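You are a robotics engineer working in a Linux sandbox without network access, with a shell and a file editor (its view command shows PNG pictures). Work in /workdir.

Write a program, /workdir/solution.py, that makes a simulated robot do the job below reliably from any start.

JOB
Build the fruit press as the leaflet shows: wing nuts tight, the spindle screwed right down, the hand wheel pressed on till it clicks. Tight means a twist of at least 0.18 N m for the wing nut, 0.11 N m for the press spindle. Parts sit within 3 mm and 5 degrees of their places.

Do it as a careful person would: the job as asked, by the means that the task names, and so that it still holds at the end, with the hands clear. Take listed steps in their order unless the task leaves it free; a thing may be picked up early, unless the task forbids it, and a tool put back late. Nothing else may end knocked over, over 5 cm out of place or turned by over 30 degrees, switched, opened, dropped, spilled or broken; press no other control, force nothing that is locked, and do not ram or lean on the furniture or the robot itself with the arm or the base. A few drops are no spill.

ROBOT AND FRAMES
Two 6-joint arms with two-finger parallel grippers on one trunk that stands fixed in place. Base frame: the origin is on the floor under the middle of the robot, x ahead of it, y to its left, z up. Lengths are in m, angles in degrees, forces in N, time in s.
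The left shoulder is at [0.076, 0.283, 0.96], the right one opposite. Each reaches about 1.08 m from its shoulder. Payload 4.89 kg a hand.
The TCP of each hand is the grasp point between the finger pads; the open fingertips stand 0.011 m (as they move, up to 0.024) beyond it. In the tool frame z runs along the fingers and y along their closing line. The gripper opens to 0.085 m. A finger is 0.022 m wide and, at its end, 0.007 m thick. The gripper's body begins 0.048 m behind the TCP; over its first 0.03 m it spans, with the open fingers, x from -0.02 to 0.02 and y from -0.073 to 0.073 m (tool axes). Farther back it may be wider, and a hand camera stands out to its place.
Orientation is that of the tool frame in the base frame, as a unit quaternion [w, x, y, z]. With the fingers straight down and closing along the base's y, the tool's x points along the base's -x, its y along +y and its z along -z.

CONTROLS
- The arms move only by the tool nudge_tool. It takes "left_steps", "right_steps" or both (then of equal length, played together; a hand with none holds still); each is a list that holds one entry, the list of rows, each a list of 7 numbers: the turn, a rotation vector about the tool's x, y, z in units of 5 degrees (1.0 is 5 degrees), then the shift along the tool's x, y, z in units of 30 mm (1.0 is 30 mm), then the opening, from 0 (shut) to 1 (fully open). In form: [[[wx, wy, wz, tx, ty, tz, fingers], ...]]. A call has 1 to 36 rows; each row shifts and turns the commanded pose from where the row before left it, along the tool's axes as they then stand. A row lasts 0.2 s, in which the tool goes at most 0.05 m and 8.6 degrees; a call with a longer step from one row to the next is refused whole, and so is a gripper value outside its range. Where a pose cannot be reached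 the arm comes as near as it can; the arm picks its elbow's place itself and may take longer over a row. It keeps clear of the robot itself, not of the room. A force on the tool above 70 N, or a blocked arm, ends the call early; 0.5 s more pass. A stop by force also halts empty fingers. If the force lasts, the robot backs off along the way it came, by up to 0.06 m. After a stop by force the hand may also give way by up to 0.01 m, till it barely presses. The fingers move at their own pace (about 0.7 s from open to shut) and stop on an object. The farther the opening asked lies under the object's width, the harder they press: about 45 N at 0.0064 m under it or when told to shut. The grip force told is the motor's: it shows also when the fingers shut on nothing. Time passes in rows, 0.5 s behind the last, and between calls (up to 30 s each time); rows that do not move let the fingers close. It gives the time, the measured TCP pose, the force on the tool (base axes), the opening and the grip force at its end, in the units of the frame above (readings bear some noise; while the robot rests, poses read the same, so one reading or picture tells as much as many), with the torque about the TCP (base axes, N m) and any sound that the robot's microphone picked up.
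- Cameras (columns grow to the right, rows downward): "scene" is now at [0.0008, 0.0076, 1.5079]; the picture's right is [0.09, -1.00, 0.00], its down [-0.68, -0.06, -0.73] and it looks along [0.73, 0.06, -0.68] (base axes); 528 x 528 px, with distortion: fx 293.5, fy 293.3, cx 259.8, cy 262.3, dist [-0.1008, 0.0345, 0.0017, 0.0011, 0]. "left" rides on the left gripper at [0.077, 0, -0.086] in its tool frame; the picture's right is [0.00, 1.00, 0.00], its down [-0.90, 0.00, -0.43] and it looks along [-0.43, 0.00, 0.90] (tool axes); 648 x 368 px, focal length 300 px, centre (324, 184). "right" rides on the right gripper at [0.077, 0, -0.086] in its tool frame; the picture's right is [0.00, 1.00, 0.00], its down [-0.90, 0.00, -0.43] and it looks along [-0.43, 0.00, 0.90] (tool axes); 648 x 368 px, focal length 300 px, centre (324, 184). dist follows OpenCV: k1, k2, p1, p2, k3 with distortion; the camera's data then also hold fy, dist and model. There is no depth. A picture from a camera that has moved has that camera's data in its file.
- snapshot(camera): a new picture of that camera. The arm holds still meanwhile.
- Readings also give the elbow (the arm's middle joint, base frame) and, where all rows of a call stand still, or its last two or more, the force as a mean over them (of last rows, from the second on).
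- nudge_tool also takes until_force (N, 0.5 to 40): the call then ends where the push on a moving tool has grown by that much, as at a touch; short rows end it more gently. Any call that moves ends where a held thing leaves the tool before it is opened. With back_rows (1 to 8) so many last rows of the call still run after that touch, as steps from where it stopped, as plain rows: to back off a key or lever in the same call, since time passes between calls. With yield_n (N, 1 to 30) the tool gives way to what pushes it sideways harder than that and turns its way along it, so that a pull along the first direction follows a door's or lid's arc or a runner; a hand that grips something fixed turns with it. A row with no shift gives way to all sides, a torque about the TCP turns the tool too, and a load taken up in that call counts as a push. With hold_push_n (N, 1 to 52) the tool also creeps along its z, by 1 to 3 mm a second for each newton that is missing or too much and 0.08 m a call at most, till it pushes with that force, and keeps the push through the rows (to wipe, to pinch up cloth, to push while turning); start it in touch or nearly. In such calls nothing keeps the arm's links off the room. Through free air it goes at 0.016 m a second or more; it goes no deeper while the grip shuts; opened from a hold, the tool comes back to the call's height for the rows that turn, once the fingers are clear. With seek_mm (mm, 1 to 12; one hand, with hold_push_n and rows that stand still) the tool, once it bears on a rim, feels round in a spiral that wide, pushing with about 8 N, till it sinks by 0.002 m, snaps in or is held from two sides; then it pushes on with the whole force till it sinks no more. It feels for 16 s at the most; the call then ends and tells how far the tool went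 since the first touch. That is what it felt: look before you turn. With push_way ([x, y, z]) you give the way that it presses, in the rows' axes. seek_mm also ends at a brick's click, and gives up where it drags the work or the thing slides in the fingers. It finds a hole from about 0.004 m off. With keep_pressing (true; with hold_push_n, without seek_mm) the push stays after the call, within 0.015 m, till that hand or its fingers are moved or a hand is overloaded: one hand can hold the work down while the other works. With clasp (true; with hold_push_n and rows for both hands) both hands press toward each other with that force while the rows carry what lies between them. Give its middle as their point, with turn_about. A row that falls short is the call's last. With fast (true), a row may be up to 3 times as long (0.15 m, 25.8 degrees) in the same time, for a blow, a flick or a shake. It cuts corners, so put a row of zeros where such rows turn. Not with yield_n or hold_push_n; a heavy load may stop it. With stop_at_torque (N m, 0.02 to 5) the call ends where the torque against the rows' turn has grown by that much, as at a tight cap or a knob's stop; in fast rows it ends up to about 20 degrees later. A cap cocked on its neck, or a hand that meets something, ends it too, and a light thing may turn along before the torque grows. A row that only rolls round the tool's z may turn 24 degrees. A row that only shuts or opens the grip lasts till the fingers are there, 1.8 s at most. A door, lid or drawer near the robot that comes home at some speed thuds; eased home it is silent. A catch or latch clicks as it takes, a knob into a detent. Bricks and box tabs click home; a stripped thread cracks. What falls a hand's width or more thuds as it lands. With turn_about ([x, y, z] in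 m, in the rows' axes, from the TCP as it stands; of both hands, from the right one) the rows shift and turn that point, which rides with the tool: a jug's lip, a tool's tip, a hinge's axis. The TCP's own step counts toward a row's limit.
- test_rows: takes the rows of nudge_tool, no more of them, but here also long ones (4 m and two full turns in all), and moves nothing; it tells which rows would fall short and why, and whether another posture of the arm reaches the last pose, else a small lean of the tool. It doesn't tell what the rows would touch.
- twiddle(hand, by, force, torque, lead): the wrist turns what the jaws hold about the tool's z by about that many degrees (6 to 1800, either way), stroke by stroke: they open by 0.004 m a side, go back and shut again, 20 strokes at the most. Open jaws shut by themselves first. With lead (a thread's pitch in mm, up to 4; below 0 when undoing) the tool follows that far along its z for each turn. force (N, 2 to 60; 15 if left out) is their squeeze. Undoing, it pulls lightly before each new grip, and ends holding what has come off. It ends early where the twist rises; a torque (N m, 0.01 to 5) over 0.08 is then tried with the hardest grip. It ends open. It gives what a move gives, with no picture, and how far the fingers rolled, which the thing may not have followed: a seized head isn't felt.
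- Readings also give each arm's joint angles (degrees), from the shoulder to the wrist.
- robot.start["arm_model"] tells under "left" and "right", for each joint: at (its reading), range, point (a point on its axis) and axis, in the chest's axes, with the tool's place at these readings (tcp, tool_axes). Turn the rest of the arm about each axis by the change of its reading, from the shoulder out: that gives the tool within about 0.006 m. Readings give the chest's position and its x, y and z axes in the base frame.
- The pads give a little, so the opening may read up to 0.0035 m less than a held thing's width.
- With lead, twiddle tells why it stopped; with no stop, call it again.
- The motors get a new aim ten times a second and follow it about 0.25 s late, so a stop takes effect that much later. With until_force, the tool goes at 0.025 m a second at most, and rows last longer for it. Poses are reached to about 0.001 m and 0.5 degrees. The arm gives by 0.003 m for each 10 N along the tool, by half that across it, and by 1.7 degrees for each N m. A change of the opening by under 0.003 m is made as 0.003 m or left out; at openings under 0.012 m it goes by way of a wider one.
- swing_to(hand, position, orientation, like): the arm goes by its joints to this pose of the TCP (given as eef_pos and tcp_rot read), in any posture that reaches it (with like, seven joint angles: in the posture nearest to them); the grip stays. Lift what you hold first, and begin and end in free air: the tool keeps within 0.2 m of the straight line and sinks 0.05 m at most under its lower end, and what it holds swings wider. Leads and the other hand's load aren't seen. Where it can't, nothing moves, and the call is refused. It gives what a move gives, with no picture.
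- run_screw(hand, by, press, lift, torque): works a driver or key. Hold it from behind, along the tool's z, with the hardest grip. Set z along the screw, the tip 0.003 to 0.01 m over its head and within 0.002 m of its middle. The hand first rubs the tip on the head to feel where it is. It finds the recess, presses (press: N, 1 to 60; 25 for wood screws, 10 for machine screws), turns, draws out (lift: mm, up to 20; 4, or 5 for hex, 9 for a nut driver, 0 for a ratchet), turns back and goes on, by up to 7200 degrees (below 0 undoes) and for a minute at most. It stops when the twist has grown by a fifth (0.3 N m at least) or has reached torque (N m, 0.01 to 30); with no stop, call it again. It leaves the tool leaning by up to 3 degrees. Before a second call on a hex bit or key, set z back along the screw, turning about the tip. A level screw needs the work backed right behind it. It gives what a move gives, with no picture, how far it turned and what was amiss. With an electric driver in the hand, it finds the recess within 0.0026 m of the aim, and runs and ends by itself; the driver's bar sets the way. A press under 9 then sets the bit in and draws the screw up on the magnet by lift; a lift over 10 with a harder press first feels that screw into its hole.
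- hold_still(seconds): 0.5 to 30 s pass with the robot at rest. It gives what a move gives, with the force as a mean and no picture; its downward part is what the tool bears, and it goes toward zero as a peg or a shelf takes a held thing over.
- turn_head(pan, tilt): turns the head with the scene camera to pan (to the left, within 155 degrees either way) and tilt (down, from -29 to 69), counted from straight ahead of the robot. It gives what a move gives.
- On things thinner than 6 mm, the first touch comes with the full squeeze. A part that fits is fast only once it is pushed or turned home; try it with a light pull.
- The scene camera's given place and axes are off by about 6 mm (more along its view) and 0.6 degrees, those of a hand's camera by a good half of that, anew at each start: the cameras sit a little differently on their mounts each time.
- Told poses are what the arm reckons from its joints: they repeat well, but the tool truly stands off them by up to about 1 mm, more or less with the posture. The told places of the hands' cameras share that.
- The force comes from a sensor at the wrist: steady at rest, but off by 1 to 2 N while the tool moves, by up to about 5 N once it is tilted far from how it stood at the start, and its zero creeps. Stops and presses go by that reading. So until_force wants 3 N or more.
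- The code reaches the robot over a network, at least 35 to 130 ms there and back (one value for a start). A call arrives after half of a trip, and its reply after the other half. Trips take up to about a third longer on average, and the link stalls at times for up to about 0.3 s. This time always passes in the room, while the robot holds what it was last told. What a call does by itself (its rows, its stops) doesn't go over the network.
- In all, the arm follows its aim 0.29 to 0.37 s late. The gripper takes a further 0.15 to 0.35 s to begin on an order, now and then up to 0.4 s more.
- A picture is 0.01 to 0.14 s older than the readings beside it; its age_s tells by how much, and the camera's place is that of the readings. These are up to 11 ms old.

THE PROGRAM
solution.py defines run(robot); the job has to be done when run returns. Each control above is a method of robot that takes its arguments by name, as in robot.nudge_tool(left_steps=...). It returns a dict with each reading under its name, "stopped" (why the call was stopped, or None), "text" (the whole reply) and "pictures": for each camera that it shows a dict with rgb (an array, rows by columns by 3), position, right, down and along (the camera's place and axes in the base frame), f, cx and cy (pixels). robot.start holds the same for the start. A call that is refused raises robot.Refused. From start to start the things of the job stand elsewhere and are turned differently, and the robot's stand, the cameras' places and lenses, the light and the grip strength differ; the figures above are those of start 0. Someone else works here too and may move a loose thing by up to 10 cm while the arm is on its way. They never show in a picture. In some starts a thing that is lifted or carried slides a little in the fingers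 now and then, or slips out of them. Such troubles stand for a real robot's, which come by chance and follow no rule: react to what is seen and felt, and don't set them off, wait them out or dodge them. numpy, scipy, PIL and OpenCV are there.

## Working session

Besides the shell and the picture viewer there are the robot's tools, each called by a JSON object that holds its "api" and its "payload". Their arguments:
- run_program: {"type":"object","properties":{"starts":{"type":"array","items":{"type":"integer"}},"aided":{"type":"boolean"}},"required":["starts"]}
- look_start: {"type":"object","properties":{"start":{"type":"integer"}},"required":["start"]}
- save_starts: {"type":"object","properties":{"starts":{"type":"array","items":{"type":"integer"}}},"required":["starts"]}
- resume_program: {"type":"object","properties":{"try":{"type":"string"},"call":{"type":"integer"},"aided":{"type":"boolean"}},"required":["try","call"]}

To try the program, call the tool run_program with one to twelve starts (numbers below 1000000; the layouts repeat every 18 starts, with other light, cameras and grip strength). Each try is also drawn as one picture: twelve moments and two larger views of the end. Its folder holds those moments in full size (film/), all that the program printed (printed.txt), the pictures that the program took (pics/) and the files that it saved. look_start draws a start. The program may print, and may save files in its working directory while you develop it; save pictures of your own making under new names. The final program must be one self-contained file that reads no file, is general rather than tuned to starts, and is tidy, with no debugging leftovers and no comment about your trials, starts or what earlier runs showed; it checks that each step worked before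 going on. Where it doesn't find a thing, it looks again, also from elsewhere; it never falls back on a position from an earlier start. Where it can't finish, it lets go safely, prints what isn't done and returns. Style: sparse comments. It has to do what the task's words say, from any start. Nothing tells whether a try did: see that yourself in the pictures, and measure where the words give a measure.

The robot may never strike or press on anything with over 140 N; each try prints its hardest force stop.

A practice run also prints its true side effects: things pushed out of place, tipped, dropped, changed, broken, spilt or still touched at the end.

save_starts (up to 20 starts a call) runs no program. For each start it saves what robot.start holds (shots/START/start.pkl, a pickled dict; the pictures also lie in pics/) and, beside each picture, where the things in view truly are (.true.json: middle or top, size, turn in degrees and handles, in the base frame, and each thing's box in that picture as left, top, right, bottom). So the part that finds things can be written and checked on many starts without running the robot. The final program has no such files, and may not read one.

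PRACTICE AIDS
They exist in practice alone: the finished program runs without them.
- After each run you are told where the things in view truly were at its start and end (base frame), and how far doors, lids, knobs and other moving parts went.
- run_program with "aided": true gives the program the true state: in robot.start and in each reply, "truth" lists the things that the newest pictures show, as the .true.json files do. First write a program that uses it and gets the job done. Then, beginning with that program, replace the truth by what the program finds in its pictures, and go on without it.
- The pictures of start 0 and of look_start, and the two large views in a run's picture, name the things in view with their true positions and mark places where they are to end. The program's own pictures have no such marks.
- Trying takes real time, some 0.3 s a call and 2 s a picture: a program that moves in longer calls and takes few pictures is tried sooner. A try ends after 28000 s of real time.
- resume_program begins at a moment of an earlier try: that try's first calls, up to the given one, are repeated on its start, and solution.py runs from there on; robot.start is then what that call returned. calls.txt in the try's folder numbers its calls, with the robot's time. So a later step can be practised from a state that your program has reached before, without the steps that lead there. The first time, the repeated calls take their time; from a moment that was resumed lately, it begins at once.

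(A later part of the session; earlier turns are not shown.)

```bash
cd /workdir; cat src/20_vision.py src/40_find.py
```

```text
# ---------------------------------------------------------------- pictures

def sample(image, uv):
    uv = np.ascontiguousarray(uv, np.float32)
    return cv2.remap(image, uv, None, cv2.INTER_LINEAR, borderMode=cv2.BORDER_CONSTANT)


def camera_axes(picture):
    return Rotation.from_matrix(np.c_[picture['right'], picture['down'], picture['along']]).as_matrix()


class Camera:
    """A hand camera; fix is its true pose relative to the told one."""

    def __init__(self):
        self.fix = np.eye(4)


class View:
    def __init__(self, picture, camera, told, tool, width):
        self.camera, self.told, self.tool = camera, told, tool
        self.f, self.centre = picture['f'], np.array([picture['cx'], picture['cy']]) - 0.5
        self.rgb = cv2.GaussianBlur(picture['rgb'].astype(np.float32), (0, 0), 0.7)
        self.size = np.array(self.rgb.shape[1::-1])
        self.fresh = np.ones(self.rgb.shape[:2], bool)
        self.fingers = hand_model(round(width / MM))[0].moved(tool)
        mix = np.array([[0.4, 0.45, 0.15], [0.8, -0.8, 0], [0.3, 0.3, -0.6]], np.float32)
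        channels = self.rgb @ mix.T
        channels[..., 1:] = cv2.GaussianBlur(channels[..., 1:], (0, 0), 0.7)
        level = np.sqrt(cv2.GaussianBlur(channels[..., 0], (0, 0), 4) + 15)[..., None]
        gx, gy = cv2.Scharr(channels, -1, 1, 0) / level, cv2.Scharr(channels, -1, 0, 1) / level
        grain = np.percentile(np.sqrt((gx ** 2 + gy ** 2).sum(2)), 25)
        self.gx, self.gy = gx / (grain + 1), gy / (grain + 1)

    @property
    def T(self):
        return self.told @ self.camera.fix

    def ridges(self):
        """Thinned edges as the products of their normals' parts, and where the fingers leave the view free."""
        a, b, c = ((p * q).sum(2) for p, q in ((self.gx, self.gx), (self.gx, self.gy), (self.gy, self.gy)))
        power = np.hypot(a - c, 2 * b)
        normal = cv2.merge(cv2.polarToCart(None, np.arctan2(2 * b, a - c) / 2))
        grid = np.dstack(np.meshgrid(*map(np.arange, self.size)))
        crest = (power >= sample(power, grid + normal)) & (power > sample(power, grid - normal))
        trust = crest * power / (power + 9)
        nx, ny = cv2.split(normal)
        ridges = cv2.GaussianBlur(np.dstack([nx * nx, nx * ny, ny * ny]) * trust[..., None] * 2.3, (0, 0), 1.0)
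        rays = np.dstack([(grid[::4, ::4] + 1.5 - self.centre) / self.f, np.ones(grid[::4, ::4].shape[:2])])
        hidden = self.fingers.hide(self.T[:3, 3], apply(self.T, rays.reshape(-1, 3))).reshape(rays.shape[:2])
        free = cv2.resize(cv2.erode(np.float32(~hidden), np.ones((3, 3))), tuple(self.size))
        return np.dstack([ridges, free]).astype(np.float32)

    def project(self, points):
        q = apply(inv(self.T), points)
        return q[..., :2] / np.maximum(q[..., 2:], 1e-3) * self.f + self.centre

    def inside(self, uv, margin=4):
        return ((uv > margin) & (uv < self.size - 1 - margin)).all(-1)

    def sees(self, points, clutter):
        seen = self.inside(self.project(points))
        seen[seen] = ~(self.fingers + clutter).hide(self.T[:3, 3], points[seen])
        return seen

    def colours(self, points):
        return sample(self.rgb, self.project(points)[None])[0]

    def without(self, things):
        """This view with the edges of known things left out."""
        mask = np.ones(self.size[::-1], np.float32)
        clutter = solids_of(things)
        for thing in things:
            rows = thing.part.shape.samples(apply(inv(thing.T), self.T[:3, 3]))
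            rows = rows[self.sees(apply(thing.T, rows[:, :3]), clutter)]
            ends = [self.project(apply(thing.T, rows[:, :3] + k * rows[:, 3:6] * thing.part.shape.step * MM)) for k in (-0.6, 0.6)]
            cv2.polylines(mask, np.round(np.stack(ends, 1)).astype(np.int32), False, 0, 3)
        view = copy.copy(self)
        mask = cv2.GaussianBlur(mask, (0, 0), 0.8)[..., None]
        view.ridges, view.fresh = self.ridges * mask ** 2, mask[..., 0] > 0.5
        return view

    def probe(self, shape, T, reach, clutter):
        """For each visible edge point of the part: the edge strength along its normal."""
        C = self.T
        rows = shape.samples(apply(inv(T), C[:3, 3]))
        rows = rows[self.sees(apply(T, rows[:, :3]), clutter)]
        points = apply(T, rows[:, :3])
        uv = self.project(points)
        tangent = self.project(points + rows[:, 3:6] @ T[:3, :3].T * MM) - uv
        keep = np.linalg.norm(tangent, axis=1) > 0.25 * self.f * MM / np.linalg.norm(points - C[:3, 3], axis=1)
        keep &= self.fresh[tuple(np.round(uv).astype(int).T[::-1])]
        rows, points, uv, tangent = rows[keep], points[keep], uv[keep], unit(tangent[keep])
        if len(rows) < 3:
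            return None
        normal = tangent[:, ::-1] * [-1, 1]
        bright = np.sign(((self.project(points + rows[:, 6:] @ T[:3, :3].T * MM) - uv) * normal).sum(1))
        bright *= np.abs(rows[:, 6:]).sum(1) > 0
        offsets = np.arange(-reach, reach + 0.1, 0.5 if reach < 5 else 1)
        grid = uv[:, None] + offsets[:, None] * normal[:, None]
        gx, gy = (sum(sample(g, grid + k * tangent[:, None]) for k in (-1.2, 0, 1.2)) / 3
                  for g in (self.gx, self.gy))
        across = gx * normal[:, None, :1] + gy * normal[:, None, 1:]
        along = gx * tangent[:, None, :1] + gy * tangent[:, None, 1:]
        strength = np.sqrt(np.maximum((across ** 2).sum(2) - 2 * (along ** 2).sum(2), 0))
        strength *= across[..., 0] * bright[:, None] >= 0
        return points, normal, offsets, strength, np.abs(rows[:, 3:6]).argmax(1)

    def match(self, shape, T, reach, clutter):
        """Edge points, their normals, the offsets to the picture's edges in px, the trust in those, and their ways."""
        found = self.probe(shape, T, reach, clutter)
        if found is None:
            return None
        points, normal, offsets, s, ways = found
        peak = (s[:, 1:-1] > s[:, :-2]) & (s[:, 1:-1] >= s[:, 2:])
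        trust = peak * s[:, 1:-1] ** 2 / (s[:, 1:-1] ** 2 + 9)
        k = (trust * s[:, 1:-1] ** 0.3 * np.exp(-(offsets[1:-1] / reach) ** 2 * 1.5)).argmax(1)
        i = np.arange(len(k))
        a, b, c = s[i, k], s[i, k + 1], s[i, k + 2]
        fine = np.clip(0.5 * (c - a) / np.maximum(2 * b - a - c, 1e-6), -0.5, 0.5)
        return points, normal, offsets[k + 1] + fine * (offsets[1] - offsets[0]), trust[i, k], ways

    def slopes(self, points, normal):
        """The shift of points along the picture's normals (px) for each metre that they move."""
        C = self.T
        q = apply(inv(C), points)
        g = np.c_[normal, -(normal * q[:, :2]).sum(1) / q[:, 2]] * self.f / q[:, 2:]
        return g @ C[:3, :3].T


class Fit:
    """A fitted pose, and the shares of its edge points that lie on (score) and near (support) edges in the pictures."""

    def __init__(self, T, count=0, score=0.0, support=0.0):
        self.T, self.count, self.score, self.support = T, count, score, support


def fit(shape, T0, views, sigma, clutter=Solids(), reaches=(5, 3, 2, 2), pivot=(0, 0, 0), axes=np.eye(3), camera=None):
    """Fit a part's pose to the views. sigma: how far it may be off, in mm and degrees along the axes.
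    With a camera, that camera's mounting is fitted as well."""
    sigma = np.r_[np.array(sigma[:3]) * MM, np.radians(sigma[3:])]
    if camera:
        sigma = np.r_[sigma, [3 * MM] * 3, np.radians([0.35] * 3)]
    x = np.zeros(len(sigma))
    if camera:
        x[6:] = np.r_[camera.fix[:3, 3], rotvec(camera.fix[:3, :3])]
    T, about = T0, apply(T0, pivot)
    for reach in reaches:
        J, r, trust, ways = [], [], [], []
        for view in views:
            found = view.match(shape, T, reach, clutter)
            if found is None:
                continue
            points, normal, offset, weight, way = found
            g = view.slopes(points, normal)
            columns = [g @ axes, np.cross(points - apply(T, pivot), g) @ axes]
            if camera:
                C = view.T
                columns += [-g @ C[:3, :3], -np.cross(points - C[:3, 3], g) @ C[:3, :3]]
            J.append(np.hstack(columns))
            r.append(offset)
            trust.append(weight)
            ways.append(way)
        if not J:
            return Fit(T)
        J, r, trust, ways = map(np.concatenate, (J, r, trust, ways))
        step = np.zeros(len(x))
        for scale in np.geomspace(reach, max(0.5, reach / 6), 6):
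            w = trust / (1 + ((r - J @ step) / scale) ** 2) ** 2
            H = J.T @ (J * w[:, None]) + np.diag(sigma ** -2.0)
            step = np.linalg.solve(H, J.T @ (w * r) - x / sigma ** 2)
        x += step
        T = pose(about + axes @ x[:3], from_rotvec(axes @ x[3:6])) @ shifted(T0, -about)
        if camera:
            camera.fix = pose(x[6:9], from_rotvec(x[9:]))
    shares = (np.average(trust * np.exp(-((r - J @ step) / px) ** 2), weights=np.bincount(ways)[ways] ** -0.5) for px in (1, 2.2))
    return Fit(T, len(r), *shares)


# ---------------------------------------------------------------- finding things

class Sweep:
    """The edges of several views, laid onto level planes over a part of the table."""

    def __init__(self, views, lo, hi, res=1.25 * MM):
        self.views, self.lo, self.res = views, np.array(lo[:2]), res
        self.size = ((np.array(hi[:2]) - self.lo) / res).astype(int)
        self.planes = {}

    def plane(self, level):
        """Twice the edges' direction as cosine and sine, weighted by their trust, at a height in mm."""
        if level not in self.planes:
            w, h = self.size
            total = np.zeros((3, h, w), np.float32)
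            xs, ys = np.arange(w, dtype=np.float32)[None], np.arange(h, dtype=np.float32)[:, None]
            for view in self.views:
                K = np.array([[view.f, 0, view.centre[0]], [0, view.f, view.centre[1]], [0, 0, 1]])
                H = K @ inv(view.T)[:3] @ [[self.res, 0, self.lo[0]], [0, self.res, self.lo[1]], [0, 0, level * MM], [0, 0, 1]]
                H = H.astype(np.float32)
                depth = H[2, 0] * xs + H[2, 1] * ys + H[2, 2]
                u, v = ((H[k, 0] * xs + H[k, 1] * ys + H[k, 2]) / np.maximum(depth, 0.03) for k in (0, 1))
                a, b, c, seen = cv2.split(cv2.remap(view.ridges, u, v, cv2.INTER_LINEAR))
                ux, uy, vx, vy = H[0, 0] - u * H[2, 0], H[0, 1] - u * H[2, 1], H[1, 0] - v * H[2, 0], H[1, 1] - v * H[2, 1]
                px, py = a * ux + b * vx, b * ux + c * vx
                xx, xy, yy = px * ux + py * vx, px * uy + py * vy, (a * uy + 2 * b * vy) * uy + c * vy * vy
                seen *= (depth > 0.05) / (1 + (depth / 0.4) ** 4)
                weight = seen * (a + c) / (xx + yy + 1e-9)
                total += [(yy - xx) * weight, -2 * xy * weight, seen]
            self.planes[level] = total[:2] / (total[2] + 0.5)
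        return self.planes[level]

    def scores(self, part, R, floor):
        """For each place: how well the part's upper edges match, with its middle there."""
        points, tangents = upper_edges(part, R)
        lift = floor - (part.skin @ R[2]).min()
        cells = np.round((points - R @ part.middle)[:, :2] / self.res).astype(int)
        twice = 2 * np.arctan2(tangents[:, 1], tangents[:, 0])
        w, h = self.size
        total = np.zeros((h, w), np.float32)
        for (i, j), z, a in zip(cells, points[:, 2] + lift, twice):
            if abs(i) < w and abs(j) < h:
                to = total[max(0, -j):h - max(0, j), max(0, -i):w - max(0, i)]
                for plane, k in zip(self.plane(int(round(z / MM / 2.5)) * 2.5), (np.cos(a), np.sin(a))):
                    cv2.scaleAdd(plane[max(0, j):h + min(0, j), max(0, i):w + min(0, i)], k, to, to)
        return total / max(len(cells), 1), lift

    def peaks(self, part, rests):
        """The best matching poses among the rests, each an orientation and a floor's height."""
        best = np.full(self.size[::-1], -1, np.float32)
        which = np.zeros(best.shape, int)
        lifts = []
        for k, (R, floor) in enumerate(rests):
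            score, lift = self.scores(part, R, floor)
            lifts.append(lift)
            which[score > best] = k
            best = np.maximum(best, score)
        js, is_ = np.nonzero(best == cv2.dilate(best, np.ones((7, 7))))
        for n in np.argsort(-best[js, is_])[:400]:
            k = which[js[n], is_[n]]
            R = rests[k][0]
            xy = self.lo + np.array([is_[n], js[n]]) * self.res - (R @ part.middle)[:2]
            yield Thing(part, pose([*xy, lifts[k]], R))


def upper_edges(part, R, most=64):
    """The level edges of a part that show from most sides above it."""
    rows = part.shape.edges
    rows = rows[np.abs(rows[:, 3:6] @ R[2]) < 0.7]
    eyes = [part.middle + R.T @ eye for eye in np.array(ring(0.13, 0.28, 5))]
    rows = rows[np.mean([~part.shape.solids.hide(eye, rows[:, :3]) for eye in eyes], 0) > 0.7]
    for _, r, heights in part.shape.outlines if abs(R[2, 2]) < 0.7 else ():
        for side in (-r, r):
            sides = [[*(unit(np.cross(Z, R[2])) * side + Z * z), *Z, 0, 0, 0] for z in heights]
            rows = np.vstack([rows, sides])
    rows = rows[np.linspace(0, len(rows) - 1, min(most, len(rows))).astype(int)]
    return rows[:, :3] @ R.T, rows[:, 3:6] @ R.T


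def spun(part, R, floors, span=None):
    """Rests in all directions, in steps that suit the part's size."""
    level = abs(R[2, 2]) > 0.999
    if level and not part.turns:
        return [(R, floor) for floor in floors]
    if span is None:
        span = (0, 360 / part.turns if level else 180 if part.ends and abs(R[2, 2]) < 0.01 else 360)
    length = np.linalg.norm(((part.skin - part.middle) @ R.T)[:, :2], axis=1).max()
    step = 30 if not part.turns and abs(R[2, 2]) > 0.95 else np.degrees(3 * MM / length)
    return [(turn(Z, a) @ R, floor) for a in np.arange(*span, step) for floor in floors]


def painted(part, T, views, clutter=Solids()):
    """The share of the part's visible sample points that have its colour."""
    if part.colour is None:
        return 1.0
    points = apply(T, part.paint)
    hidden = clutter + part.shape.solids.moved(T)
    colours = [view.colours(points)[view.sees(points, hidden)] for view in views]
    colours = np.vstack(colours + [np.zeros((1, 3))])
    return part.colour(*colours.T).mean()


def best_views(views, point, count):
    """The views that see the point from nearest by."""
    seeing = [v for v in views if v.sees(np.array([point]), Solids())[0] and v.inside(v.project(point), 15)]
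    return sorted(seeing, key=lambda v: np.linalg.norm(v.T[:3, 3] - point))[:count]


class Thing:
    def __init__(self, part, T, score=1.0):
        self.part, self.T, self.score = part, T, score
        self.built = False

    @property
    def solids(self):
        return self.part.shape.solids.moved(self.T)

    @property
    def middle(self):
        return apply(self.T, self.part.middle)

    @property
    def top(self):
        return np.r_[self.middle[:2], apply(self.T, self.part.skin)[:, 2].max()]


def solids_of(things):
    return sum((thing.solids for thing in things), Solids())


def rests(part, tier):
    """How a part may rest: upright, then lying flat or tipped a little, then leaning on something."""
    floors = [TABLE, TABLE + BOARD]
    if tier == 0:
        return spun(part, np.eye(3), floors + [TABLE + 22 * MM] * (part is CROSSBAR))
    if part is NUT:
        ways = [turn(axis, a) for axis in (X, X + Y, Y, Y - X) for a in ((25, 50), (75, 100, 140, 180))[tier - 1]]
    elif tier == 1:
        ways = list(part.lies) + [turn(X, 9)] * (part.radius > 40 * MM and not part.turns and part is not SPINDLE)
    else:
        ways = [turn(R[:, 2] @ turn(Z, 90), a) @ R for R in part.lies for a in (-28, -19, -11, -5, 5, 11, 19, 28)
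                if a > 0 or not part.ends] + [turn(X, 20)] * (not part.turns)
    return [rest for R in ways for rest in spun(part, R, floors + [TABLE + 30 * MM] * (part.ends > 0 and tier == 1))]


def settle(part, T, views, clutter, slack=3, reaches=(3, 2, 2), lean=None):
    """Fit a resting part, and rate it by its edges and its colour."""
    views = best_views(views, Thing(part, T).top, 7) if part.grips else views
    lean = lean or (1.5 if np.abs(T[2, :3]).max() > 0.999 else 5)
    found = fit(part.shape, T, views, (slack, slack, min(lean, 3), lean, lean, 6), clutter, reaches, part.middle)
    enough = min(1, found.count / (min(len(views), 2) * 0.2 * len(part.shape.edges) + 1))
    return Thing(part, found.T, found.score * enough * min(1, 0.3 + painted(part, found.T, views, clutter)))


def overlaps(thing, others, by=2.8 * MM):
    skin = apply(thing.T, thing.part.skin)
    solids = solids_of(others).near(thing.middle, thing.part.radius)
    return solids.distance(np.vstack([skin, (skin + thing.middle) / 2])).min() < -by


def find(part, sweep, rests, known, count, least):
    """Up to so many more things of a kind, the best first."""
    clutter = solids_of(known)
    guesses = (guess for guess in sweep.peaks(part, rests) if not (part.grips and overlaps(guess, known, 4.5 * MM)))
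    guesses = [settle(part, guess.T, sweep.views, clutter)
               for guess in itertools.islice(guesses, (14 if part.grips else 1) + 4 * count)]
    found = []
    for thing in sorted(guesses, key=lambda thing: -thing.score):
        if thing.score > 0.6 * least and len(found) < count and not (part.grips and overlaps(thing, known + found)):
            clutter = solids_of(known + found)
            loose = settle(part, thing.T, sweep.views, clutter, 4, (7, 5, 3, 2, 2), 12 if part.grips else 1)
            thing = loose if loose.score > max(thing.score + 0.05, least + 0.08) else thing
            if thing.score > least and not (part.grips and overlaps(thing, known + found)):
                found.append(thing)
    return found
```

```bash
cd /workdir; cat src/60_cell.py
```

```text
# ---------------------------------------------------------------- moving about and looking

SURE, LIKELY, HINT = 0.46, 0.36, 0.28
ARM_RADIUS = 0.055
COUNTS = {RACK: 1, TRAY: 1, LEAFLET: 1, HOOP: 1, CROSSBAR: 1, STRAINER: 1, PLATE: 1, WHEEL: 1, TUBE: 2, SPINDLE: 1,
          STAVE: 10, NUT: 2}
LEFT_SIDE = (RACK, LEAFLET, HOOP, TUBE, STAVE)


def slab(top):
    return Solids([[1.1, 0, top - 0.1, *np.eye(3).ravel(), 0.6, 1.2, 0.1, -1]])


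def backed(T, by):
    return shifted(T, -by * T[:3, 2])


class Cell:
    """The two arms and what is known of the table."""

    def __init__(self, robot):
        self.arms = self.left, self.right = Arm(robot, 'left'), Arm(robot, 'right')
        self.things, self.base, self.busy = [], None, None
        self.surveyed, self.unseen = False, 0.2

    def clutter(self, *without):
        return solids_of(thing for thing in self.things if thing not in without)

    def loose(self, part):
        return [thing for thing in self.things if thing.part is part and not thing.built]

    def missing(self, part):
        return COUNTS[part] - sum(thing is not None and thing.part is part
                                  for thing in self.things + [arm.held for arm in self.arms])

    def room(self, arm, T, clutter, enough):
        """The free room round the arm, its hand and its load at a pose."""
        _, pads, rest = hand_model(round(arm.width / MM))
        points = [pads, rest] + ([apply(arm.hold, arm.held.part.skin)] if arm.held else [])
        return min(clutter.room(apply(T, np.vstack(points)), enough),
                   clutter.room(arm.posture(T)[2], enough + ARM_RADIUS) - ARM_RADIUS)

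    def lowest(self, arm, T):
        return self.room(arm, T, slab(TABLE), 1.0)

    def routes(self, arm, goal):
        """Ways to the goal as three legs: up, over and down."""
        luck = np.random.default_rng(0)
        for k in range(60):
            height = self.unseen + (0.02 + 0.025 * k if k < 9 else luck.uniform(0.02, 0.22))
            ends = [shifted(T, Z * max(0, height - self.lowest(arm, T))) for T in (arm.aim, goal)]
            if k >= 9:
                ends = [shifted(T, luck.normal(0, 0.03, 3) * [1, 1, 0]) for T in ends]
            stops = [arm.aim, *ends, goal]
            lean = 30 if k < 9 else luck.choice([0, 15, 30, 45])
            yield [[arm.within_reach(T, lean) for T in arm.between(A, B, 0.02)] for A, B in zip(stops, stops[1:])]

    def travel(self, arm, goal):
        if self.busy not in (None, arm):
            self.park(self.busy)
        self.busy = arm
        known = self.clutter() + slab(TABLE)
        everything = known + slab(TABLE + self.unseen)
        start, end = (self.room(arm, T, known, 12 * MM) - 1.5 * MM for T in (arm.aim, goal))
        for up, over, down in self.routes(arm, goal):
            if all(self.room(arm, T, clutter, 12 * MM) >= need for leg, clutter, need in
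                   ((over, everything, 11 * MM), (up, known, start), (down, known, end)) for T in leg):
                break
        else:
            raise Mishap('no free way for the arm')
        poses = [T for leg in (up, over, down) if len(leg) > 1 or not np.allclose(leg[0], arm.aim) for T in leg + leg[-1:]]
        arm.go(poses or [goal])

    def park(self, arm):
        self.travel(arm, arm.rolled(np.array([0.5, 0.5, 1.08]) * arm.mirror, -Z, 0))
        self.busy = None

    def viewpoint(self, arm, point, roll, distance, lean):
        ray = turn(Y, -19) @ Z
        clutter = self.clutter() + slab(TABLE + self.unseen)
        for more, farther in sorted(itertools.product(range(0, 61, 4), range(0, 300, 15)), key=lambda k: 5 * k[0] + k[1]):
            z = turn(np.cross(arm.outward(point), Z), min(lean + more, 62)) @ -Z
            T = pose(point)
            for _ in range(3):
                T = arm.rolled(T[:3, 3], z, roll)
                T[:3, 3] = point - T[:3, :3] @ (arm.mount[:3, 3] + ray * (distance + farther * MM))
            if arm.posture(T)[0] > 8 * MM and self.room(arm, T, clutter, 15 * MM) >= 15 * MM:
                return T
        return None

    def view(self, arm, point, roll, distance=0.27, lean=0):
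        """A list with a picture of the point, or an empty one where the arm can't get one."""
        T = self.viewpoint(arm, np.array(point), roll, distance, lean)
        if T is None:
            return []
        self.travel(arm, T)
        view = arm.look()
        if arm.held:
            view.fingers += arm.held.part.shape.solids.moved(view.tool @ arm.hold)
        return [view]

    def views_round(self, arm, point, rolls, distance=0.24):
        rolls = sorted(rolls, reverse=arm.posture(arm.aim)[1] > 0)
        return [view for roll in rolls for view in self.view(arm, point, roll, distance)]

    def nearest(self, point):
        return self.left if point[1] > -0.06 else self.right

    def move_base(self, T):
        shift = T @ inv(self.base.T)
        for thing in self.things:
            if thing.built:
                thing.T = shift @ thing.T

    def find_base(self):
        views = []
        for arm, x, ys in ((self.left, 0.8, (0.25, 0.1, -0.05)), (self.left, 0.95, (0.0, 0.2, 0.4)), (self.right, 0.8, (-0.1, -0.3))):
            views += [view for y in ys for view in self.view(arm, (x, y, TABLE), 0, 0.4)]
            sweep = Sweep(views, (0.55, -0.45), (1.1, 0.5), 1.5 * MM)
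            for thing in find(BASE, sweep, spun(BASE, np.eye(3), [TABLE], (-90, 90)), [], 1, 0.25):
                log('base', show(thing.T), thing.score)  #dbg
                return thing
        raise Mishap('the base was not found')

    def calibrate(self, arm):
        """Fit the camera's mounting to pictures of the base from all sides."""
        middle = apply(self.base.T, 0.06 * Z)
        views = [view for roll, distance, lean in ((-10, 0.2, 0), (-85, 0.32, 25), (-160, 0.2, 10), (160, 0.3, 0), (80, 0.2, 20))
                 for view in self.view(arm, middle, roll, distance, lean)]
        level = pose([*self.base.T[:2, 3], TABLE], turn(Z, heading(self.base.T[:3, 0])))
        found = fit(BASE.shape, level, views, (6, 6, 0.1, 0.02, 0.02, 2),
                    reaches=(10, 8, 5, 3, 2, 2, 2), camera=arm.camera)
        log('calib', arm.side, show(found.T), f'{found.score:.2f}', diff(np.eye(4), arm.camera.fix))  #dbg
        if found.score < 0.35:
            raise Mishap('the base was not seen clearly')
        arm.base = found.T
        self.move_base(found.T)
        return views

    def area(self, arm):
        return np.sort([self.base.T[:3, 3] + np.array(corner) * arm.mirror
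                        for corner in ((-0.27, -0.1, 0), (0.42, 0.62, 0))], axis=0)

    def scan(self, arm, rolls):
        """Pictures of the arm's side of the table."""
        places = [(0.13, 0.07), (0.13, 0.27), (0.08, 0.45), (-0.11, 0.45), (-0.11, 0.27), (-0.11, 0.08)]
        return [view for k, roll in enumerate(rolls) for x, y in places[::(-1) ** k]
                for view in self.view(arm, self.base.T[:3, 3] + np.array([x, y, 0.05]) * arm.mirror, roll, 0.28)]

    def confirm(self, thing):
        """Take a closer look at something that was seen faintly."""
        views = self.views_round(self.nearest(thing.middle), thing.middle, (-160, -70, 20, 110), 0.18)
        views = [view.without(self.things) for view in views]
        fits = [settle(thing.part, thing.T, views, self.clutter(), *how) for how in ((), (5, (8, 6, 4, 3, 2, 2), 15))]
        thing = fits[1] if fits[1].score > fits[0].score + 0.04 else fits[0]
        log('  confirm', thing.part.name, show(thing.T), f'{thing.score:.2f}')  #dbg
        return thing if thing.score > LIKELY and not overlaps(thing, self.things) else None

    def detect(self, parts, views, area, tiers, doubt=True):
        """Add the missing things of these kinds that the views show."""
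        sweep = None
        for tier, part in itertools.product(tiers, parts):
            if not self.missing(part) or tier and not part.grips:
                continue
            if sweep is None or doubt:
                sweep = Sweep([view.without(self.things) for view in views] if doubt else views, *area)
            ways = rests(part, tier) if part.grips else spun(part, np.eye(3), [TABLE], (-25, 25))
            for thing in find(part, sweep, ways, self.things, self.missing(part) + doubt, HINT if doubt or not part.grips else SURE):
                log('  found', tier, part.name, show(thing.T), f'{thing.score:.2f}')  #dbg
                if self.missing(part) and part.grips and (thing.score < SURE or tier):
                    thing = self.confirm(thing)
                if thing and self.missing(part):
                    self.things.append(thing)

    def survey_side(self, arm, views=()):
        """Forget the loose things on the arm's side, and find them anew."""
        area = self.area(arm)
        views = [*views, *self.scan(arm, (140, -10))]
        self.things = [thing for thing in self.things
                       if thing.built or (thing.middle[1] > self.base.T[1, 3]) != (arm is self.left)]
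        parts = [part for part in COUNTS if (part in LEFT_SIDE) == (arm is self.left) or part.grips and self.surveyed]
        self.detect(parts, views, area, [0], False)
        self.detect(parts, views, area, [0, 1])

    def survey(self):
        self.base = self.find_base()
        self.base.built = True
        self.things.append(self.base)
        for arm in (self.right, self.left):
            self.survey_side(arm, self.calibrate(arm))
        self.surveyed, self.unseen = True, 0.12

    def search(self, part, near=None):
        """Look for missing things of a kind: round a place first, then all over the table."""
        before = self.missing(part)
        if near is not None:
            near = np.r_[max(near[0], self.base.T[0, 3] - 0.15), near[1], TABLE + 0.04]
            views = self.views_round(self.nearest(near), near, (-150, -90, -30, 30, 90, 150), 0.3)
            self.detect([part], views, (near - 0.2, near + 0.2), range(3))
        for rolls, arm in itertools.product(((70, -90), (170, 10, -140)), self.arms[::1 if part in LEFT_SIDE else -1]):
            if self.missing(part) < before or self.loose(part):
                return
            self.detect([part], self.scan(arm, rolls), self.area(arm), range(3))
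```

```bash
cd /workdir; cat src/65_handle.py src/70_job.py
```

```text
# ---------------------------------------------------------------- taking and placing

HOVER, HIGH = 45 * MM, 110 * MM
APPROACH = np.linspace(0, HIGH, 7)[1:]


class Moved(Mishap):
    def __init__(self, text, place):
        super().__init__(text)
        self.place = place


class Plan:
    """Who takes a thing how, and where to. skew: the fingers close at this angle to it and turn it as they do."""

    def __init__(self, cost, arm, thing, grip, source, skew, target):
        self.cost, self.arm, self.thing, self.grip = cost, arm, thing, grip
        self.source, self.skew, self.target = source, skew, target


def grasp(P, grip, skew=0):
    """The tool's pose for a grip on a part at P, and the width that the fingers have to pass."""
    point, a = apply(P, grip.point), math.radians(abs(skew))
    T = pose(point, turn(Z, skew)) @ shifted(P, -point) @ grip.T if skew else P @ grip.T
    return T, grip.width / math.cos(a) + 0.026 * math.tan(a)


class Handler(Cell):
    def finger_room(self, arm, T, width, others, own):
        """The least room round the pads and, less a margin, round the rest of the arm."""
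        _, pads, rest = hand_model(round(min(width, FULL) / MM))
        room = others.room(apply(T, pads), 6 * MM)
        if room > 0:
            room = min(room, (others + own).room(apply(T, rest), 9 * MM) - 3 * MM,
                       others.room(arm.posture(T)[2], 0.08) - ARM_RADIUS - 8 * MM)
        return room

    def best_pose(self, arm, part, grip, poses, others, rise, limit, skew=0):
        """Among the part's poses, the cheapest at which the arm can hold it so and raise it; and the cost."""
        ranked = []
        for P in poses:
            T, width = grasp(P, grip, skew)
            if T[2, 2] < -0.4 and arm.reaches(T):
                spare, roll, _ = arm.posture(shifted(T, rise * Z))
                if spare >= STRETCH and abs(roll) < MAX_ROLL - 6:
                    ranked.append((0.4 * max(0, 1 - spare / 0.025) + 0.2 * (roll / 170) ** 2 + 0.6 * (1 + T[2, 2])
                                   + 0.8 * max(0, -T[2, 0]), P))
        best = (limit, None)
        for cost, P in sorted(ranked, key=lambda entry: entry[0]):
            if cost < best[0]:
                T, own = grasp(P, grip, skew)[0], part.shape.solids.moved(P)
                room = self.finger_room(arm, T, width + 9 * MM, others, own)
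                for Q, opening in [(T, grip.width)] + [(backed(T, by), width + 9 * MM) for by in APPROACH if T[2, 2] > -0.998]:
                    if room > 0.8 * MM:
                        room = min(room, self.finger_room(arm, Q, opening, others, own))
                cost += 1.2 * (1 - room / (6 * MM)) ** 2
                if room > 0.8 * MM and cost < best[0]:
                    best = (cost, P)
        return best

    def plan(self, thing, targets, entry=0.0, grips=None, arms=None, limit=12.0, skews=(0,), at=None):
        """The best arm and grip to bring a thing to one of the target poses."""
        part, best = thing.part, None
        others = self.clutter(thing) + slab(TABLE)
        sources = [(thing.T if at is None else at) @ S for S in part.alike]
        targets = [T @ S for T in targets for S in part.alike]
        for skew, grip, arm in itertools.product(skews, grips or part.grips, arms or self.arms):
            cost = grip.cost + 0.3 * (arm is not self.busy) + abs(skew) / 12
            if cost < limit:
                first, source = self.best_pose(arm, part, grip, sources, others, 0.0, limit - cost, skew)
                if source is not None:
                    second, target = self.best_pose(arm, part, grip, targets, others, entry + 8 * MM, limit - cost - first)
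                    if target is not None:
                        limit = cost + first + second
                        best = Plan(limit, arm, thing, grip, source, skew, target)
        return best

    def stands(self, thing, R):
        """Free places between the boards' outer edges, each as the poses in which the thing can rest there."""
        part, (x0, y0) = thing.part, self.base.T[:2, 3]
        others = self.clutter(thing)
        others = Solids(others.rows[others.hi[:, 2] > TABLE + 1.5 * BOARD])
        boards = [board.T for board in self.things if board.part in (RACK, TRAY)]
        front = min([T[0, 3] for T in boards] + [x0]) - 0.14
        grid = np.array(list(itertools.product(np.arange(front, x0 + 0.11, 0.015), y0 + np.arange(-0.36, 0.43, 0.015), [TABLE])))
        free = np.minimum(*(others.distance(grid + z * Z) for z in (0.02, 0.06)))
        away = np.linalg.norm(grid - thing.middle, axis=1) + 2 * np.maximum(grid[:, 0] - x0 + 0.03, 0)
        turns = range(0, 360, 30) if abs(R[2, 2]) < 0.9 else range(0, 360 // part.turns, 30) if part.turns else [0]
        for k in np.argsort(away - 6 * np.minimum(free, 0.07)):
            poses = []
            for a in turns if free[k] > 0.022 else ():
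                spin = turn(Z, a) @ R
                P = pose(grid[k] - (spin @ part.middle) * [1, 1, 0] - Z * (part.skin @ spin[2]).min(), spin)
                skin = apply(P, part.skin)
                edges = np.min([(np.abs(apply(inv(T), skin)[:, :2]) - [0.14, 0.135]).max(1) for T in boards] + [1 + 0 * skin[:, 0]], 0)
                lift = Z * BOARD * (edges.max() < 0)
                if (edges.min() > 8 * MM or edges.max() < -4 * MM) and skin[:, 0].min() > front \
                        and others.room(skin + lift, 0.012) >= 0.012:
                    poses.append(shifted(P, lift))
            if poses:
                yield poses

    def plan_staging(self, thing, R, onward):
        """A move that sets the thing down, turned by R, at a place from which there is an onward plan."""
        part, others, plans = thing.part, self.clutter(thing) + slab(TABLE), []
        skews = (0, -15, 15, -30, 30) if abs(thing.T[2, 2]) < 0.7 and part.ends else (0,)
        sources = [thing.T @ S for S in part.alike]
        grips = [grip for grip in part.grips
                 if (R @ grip.T[:3, 2])[2] < -0.4 or R[2, 2] < 0.9
                 if any(self.best_pose(arm, part, grip, sources, others, 0.0, 12.0, skew)[1] is not None
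                        for arm in self.arms for skew in skews)]
        for poses in itertools.islice(self.stands(thing, R), 150 if grips else 0):
            poses = [(then.cost, P) for P in poses for then in [onward(P)] if then]
            move = poses and self.plan(thing, [P for _, P in poses], grips=grips, skews=skews)
            if move:
                move.cost += np.mean([cost for cost, _ in poses])
                plans.append(move)
                if len(plans) == 5:
                    break
        return min(plans, key=lambda plan: plan.cost, default=None)

    def plan_regrip(self, thing, targets, **demands):
        """A move that stands the thing up handily, or else lays it where it can be stood up."""
        def onward(P):
            return self.plan(thing, targets, limit=2.5, at=P, **demands)

        def raising(P):
            foot = np.r_[apply(P, thing.part.middle)[:2], apply(P, thing.part.skin)[:, 2].min()]
            return self.plan(thing, [pose(foot, turn(Z, a)) for a in range(0, 180, 30)], limit=5, at=P)

        move = self.plan_staging(thing, np.eye(3), onward)
        if move is None and thing.part.lies and abs(thing.T[2, 2]) < 0.7:
            up = thing.T[2, :3]
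            R = max(thing.part.lies, key=lambda R: max((R @ S[:3, :3].T)[2] @ up for S in thing.part.alike))
            move = self.plan_staging(thing, R, raising)
        return move

    def refit(self, thing, views):
        """Correct a thing's pose by close views; a small correction is preferred."""
        part, clutter = thing.part, self.clutter(thing)
        found, loose = (fit(part.shape, thing.T, views, sigma, clutter, reaches, part.middle) for sigma, reaches in
                        (((0.5, 0.5, 0.2, 0.15, 0.15, 0.3), (4, 3, 2, 2)), ((3, 3, 0.5, 0.7, 0.7, 6), (9, 6, 4, 3, 2, 2))))
        log('  refit', part.name, f'{found.score:.2f} {loose.score:.2f} | {found.support:.2f} {loose.support:.2f}', diff(thing.T, found.T), diff(thing.T, loose.T))  #dbg
        found = loose if loose.support > found.support + 0.08 else found
        if found.score < 0.27:
            raise Moved(f'the {part.name} is not where it was', thing.middle)
        thing.T = found.T
        for rack in self.loose(RACK) if part is STAVE else ():
            x, y, _ = apply(inv(rack.T), thing.middle)
            askew = (heading(rack.T[:3, 0]) - heading(thing.T[:3, 0]) + 90) % 180 - 90
            if abs(y) < 0.135 and min(abs(x - slot) for slot in SLOTS) < 4 * MM and abs(thing.T[2, 2]) > 0.99 and abs(askew) < 5:
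                thing.T = pose(thing.T[:3, 3], turn(Z, askew) @ thing.T[:3, :3])

    def relax(self, arm, force, torque):
        """Give way to what has come to push the hand sideways or twist it since these readings."""
        for _ in range(3):
            push, spin = (arm.force - force) * [1, 1, 0], (arm.torque - torque)[2]
            if np.linalg.norm(push) < 2 and abs(spin) < 0.13:
                break
            log('  relax', push, spin)  #dbg
            arm.play([pose(arm.aim[:3, 3] + 0.2 * MM * push, turn(Z, 2.2 * spin) @ arm.aim[:3, :3])] * 3)

    def take(self, plan):
        arm, thing, grip, part = plan.arm, plan.thing, plan.grip, plan.thing.part
        thing.T = plan.source
        others = self.clutter(thing) + slab(TABLE)
        goal, width = grasp(thing.T, grip, plan.skew)
        opening = width + next((slack for slack in (0.024, 0.018, 0.013) if all(
            self.finger_room(arm, backed(goal, by), width + slack, others, thing.solids) > 4 * MM for by in (0, *APPROACH))), 9 * MM)
        arm.opening = min(opening, FULL)
        self.travel(arm, arm.within_reach(backed(goal, HIGH), 25))
        views = []
        for distance, step in ((HOVER, 5 * MM), (0, 3 * MM)):
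            views.append(arm.look())
            self.refit(thing, views)
            goal = grasp(thing.T, grip, plan.skew)[0]
            path = arm.between(arm.aim, backed(goal, HOVER), step) + arm.between(backed(goal, HOVER), backed(goal, distance), step)
            if arm.play([arm.within_reach(T, 25) for T in path] + path[-1:] * arm.reaches(path[-1]), until_force=5):
                raise Moved(f'the fingers met something on their way to the {part.name}', thing.middle)
        for _ in range(3):
            arm.go([goal])
            force, torque = arm.force, arm.torque
            arm.fingers(0)
            log('  shut', f'{arm.width * 1000:.1f}', arm.force - force, arm.torque - torque, diff(goal, arm.T))  #dbg
            if not -3.5 * MM < arm.width - grip.width < 2.5 * MM:
                raise Moved(f'the {part.name} was not gripped', thing.middle)
            self.relax(arm, force, torque)
            goal, hold = arm.aim, self.centred(inv(arm.T) @ thing.T, grip)
            path = [arm.within_reach(T, 10) for T in arm.between(goal, shifted(goal, 0.036 * Z), 3 * MM)]
            stuck = arm.play(path + path[-1:] * 2, until_force=part.weight + 4)
            log('  lifted', f'{arm.width * 1000:.1f}', bool(stuck), arm.force - force, arm.torque - torque)  #dbg
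            if not stuck and (force - arm.force)[2] < part.weight + 2.5:
                self.things.remove(thing)
                arm.held, arm.grip, arm.hold = thing, grip, hold
                return
            arm.slide(goal, 2 * MM, until_force=part.weight + 12)
            arm.fingers(opening)
        raise Moved(f'the {part.name} did not come free', thing.middle)

    @staticmethod
    def centred(hold, grip):
        """The part's pose in the tool once the pads have squared it up."""
        point = apply(hold, grip.point)
        R = align(hold[:3, :3] @ grip.T[:3, 1], Y) @ hold[:3, :3]
        return pose(point * [1, 0, 1] - R @ grip.point, R)

    def check_hold(self, arm, view):
        """Fit the held part's pose in the fingers."""
        part, grip, clutter = arm.held.part, arm.grip, self.clutter()

        def attempt(T, sigma, reaches):
            return fit(part.shape, T, [view], sigma, clutter, reaches, grip.point, view.tool[:3, :3])

        T = view.tool @ arm.hold
        found = attempt(T, (0.5, 0.3, 0.5, 0.3, 0.7, 0.5), (4, 3, 2, 2))
        about = apply(T, grip.point)
        slid = [attempt(pose(about + view.tool[:3, 2] * down * MM, turn(view.tool[:3, 1], a)) @ shifted(T, -about),
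                        (2, 0.3, 3, 0.3, 4, 0.5), (10, 7, 4, 3, 2, 2))
                for down, a in itertools.product((0, 4, 9), (0, -6, 6, -14, 14))]
        slid = max(slid, key=lambda f: f.support)
        log('  hold', f'{found.score:.2f} {slid.score:.2f} | {found.support:.2f} {slid.support:.2f} n{found.count}', diff(arm.hold, inv(view.tool) @ found.T), diff(arm.hold, inv(view.tool) @ slid.T))  #dbg
        found = slid if slid.support > found.support + 0.1 else found
        if found.score < 0.25:
            raise Mishap(f'the {part.name} does not sit well in the fingers')
        arm.hold = inv(view.tool) @ found.T
        log('  ', versus(part, found.T))  #dbg

    def check_base(self, arm, view):
        clutter = self.clutter(self.base) + arm.held.part.shape.solids.moved(view.tool @ arm.hold) if arm.held else self.clutter(self.base)
        found = fit(BASE.shape, arm.base, [view], (1, 1, 0.1, 0.03, 0.03, 0.3), clutter, (5, 3, 2, 2))
        log('  base', f'{found.score:.2f} n{found.count}', diff(arm.base, found.T))  #dbg
        if found.count < 60:
            return
        if found.score < 0.25:
            raise Moved('the base is not where it was', self.base.middle)
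        arm.base = found.T
        self.move_base(found.T)

    def bring(self, arm, P, tip=(0, 0, 0)):
        """Move the held part to a pose, so that above all the given point of it gets there."""
        if arm.play(arm.between(arm.aim, P @ inv(arm.hold), 3 * MM, 2), until_force=6):
            return False
        for _ in range(2):
            off = (apply(P, tip) - apply(arm.T @ arm.hold, tip)) * [1, 1, 0]
            if np.abs(off).max() > 0.55 * MM:
                arm.go([shifted(arm.aim, off)])
        log('  bring', ((apply(P, tip) - apply(arm.T @ arm.hold, tip)) * 1000).round(2), diff(arm.T @ arm.hold, P))  #dbg
        return True

    def line_up(self, arm, seat, entry, tip=(0, 0, 0)):
        """Hold the part just above where it starts to enter its seat, which is given in the base's frame."""
        high = arm.within_reach(shifted(arm.base @ seat, (entry + 0.025) * Z) @ inv(arm.hold), 12)
        self.travel(arm, high)
        for above in (7 * MM, 3 * MM):
            view = arm.look()
            self.check_hold(arm, view)
            self.check_base(arm, view)
            if not self.bring(arm, shifted(arm.base @ seat, (entry + above) * Z), tip):
                raise Mishap(f'the {arm.held.part.name} met something above its place')

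    def sink(self, arm, by, force, step=1.0):
        """Go down till something pushes back."""
        stopped = arm.slide(shifted(arm.aim, -by * Z), step * MM, until_force=force)
        log('  sink', f'{by * 1000:.0f}', bool(stopped), arm.force, arm.torque, 'z', ((arm.T @ arm.hold)[2, 3] - TABLE) * 1000)  #dbg
        return stopped

    def release(self, arm, built=False):
        thing, opening = arm.held, arm.grip.width + 9 * MM
        thing.T, thing.built = arm.T @ arm.hold, built
        arm.held = None
        arm.fingers(opening)
        self.things.append(thing)
        self.back_off(arm)
        return thing

    def back_off(self, arm):
        if arm.opening == 0:
            arm.fingers(arm.width + 9 * MM)
        arm.go([arm.within_reach(T, 10) for T in arm.between(arm.aim, backed(arm.aim, HOVER), 7 * MM)])

    def set_down(self, arm, P):
        self.travel(arm, arm.within_reach(shifted(P, 0.03 * Z) @ inv(arm.hold), 10))
        self.check_hold(arm, arm.look())
        if self.bring(arm, shifted(P, 5 * MM * Z)):
            self.sink(arm, 12 * MM, 3)
        self.release(arm).T = P

    def choose(self, part, targets, **demands):
        """The next move with a thing of this kind, and whether it leads straight to a target."""
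        things = sorted(self.loose(part), key=lambda thing: (abs(thing.T[2, 2]) < 0.8, gap(thing.T, targets[0])))
        plan = None
        for thing in things:
            if abs(thing.T[2, 2]) > 0.8:
                plan = self.plan(thing, targets, limit=plan.cost - 0.1 if plan else 2.5, **demands) or plan
        if plan:
            return plan, True
        for thing in things:
            plan = self.plan_regrip(thing, targets, **demands)
            if plan:
                return plan, False
        for thing in things:
            plan = self.plan(thing, targets, **demands)
            if plan:
                return plan, True
        raise Mishap(f'no way to grip the {part.name} was found')

    def fetch(self, part, targets, **demands):
        """Take a thing of this kind so that it can go to one of the targets, regripping it if need be."""
        for _ in range(5):
            if not self.loose(part):
                self.search(part)
            if not self.loose(part):
                raise Mishap(f'no {part.name} was found')
            plan, direct = self.choose(part, targets, **demands)
            log('plan', part.name, 'stage' * (not direct), plan.arm.side, f'{plan.cost:.2f} w{plan.grip.width * 1000:.0f}', plan.skew, show(plan.source @ plan.grip.T), '->', show(plan.target @ plan.grip.T))  #dbg
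            try:
                self.take(plan)
            except Moved as trouble:
                log('MOVED', trouble)  #dbg
                self.back_off(plan.arm)
                self.survey_side(self.left if trouble.place[1] > self.base.T[1, 3] else self.right)
                continue
            if direct:
                return plan
            self.set_down(plan.arm, plan.target)
        raise Mishap(f'the {part.name} could not be taken')


# ---------------------------------------------------------------- the job

FLOOR, MOUTH = 38.5 * MM, 58.3 * MM
POCKETS = [pose(R=turn(Z, 36 * k)) @ pose([0.062, 0, FLOOR]) for k in range(10)]


class Job(Handler):
    def seat_of(self, plan):
        return inv(self.base.T) @ plan.target

    def height(self, arm):
        """How high the held part's foot is above the base's."""
        return (inv(arm.base) @ arm.T @ arm.hold)[2, 3]
```

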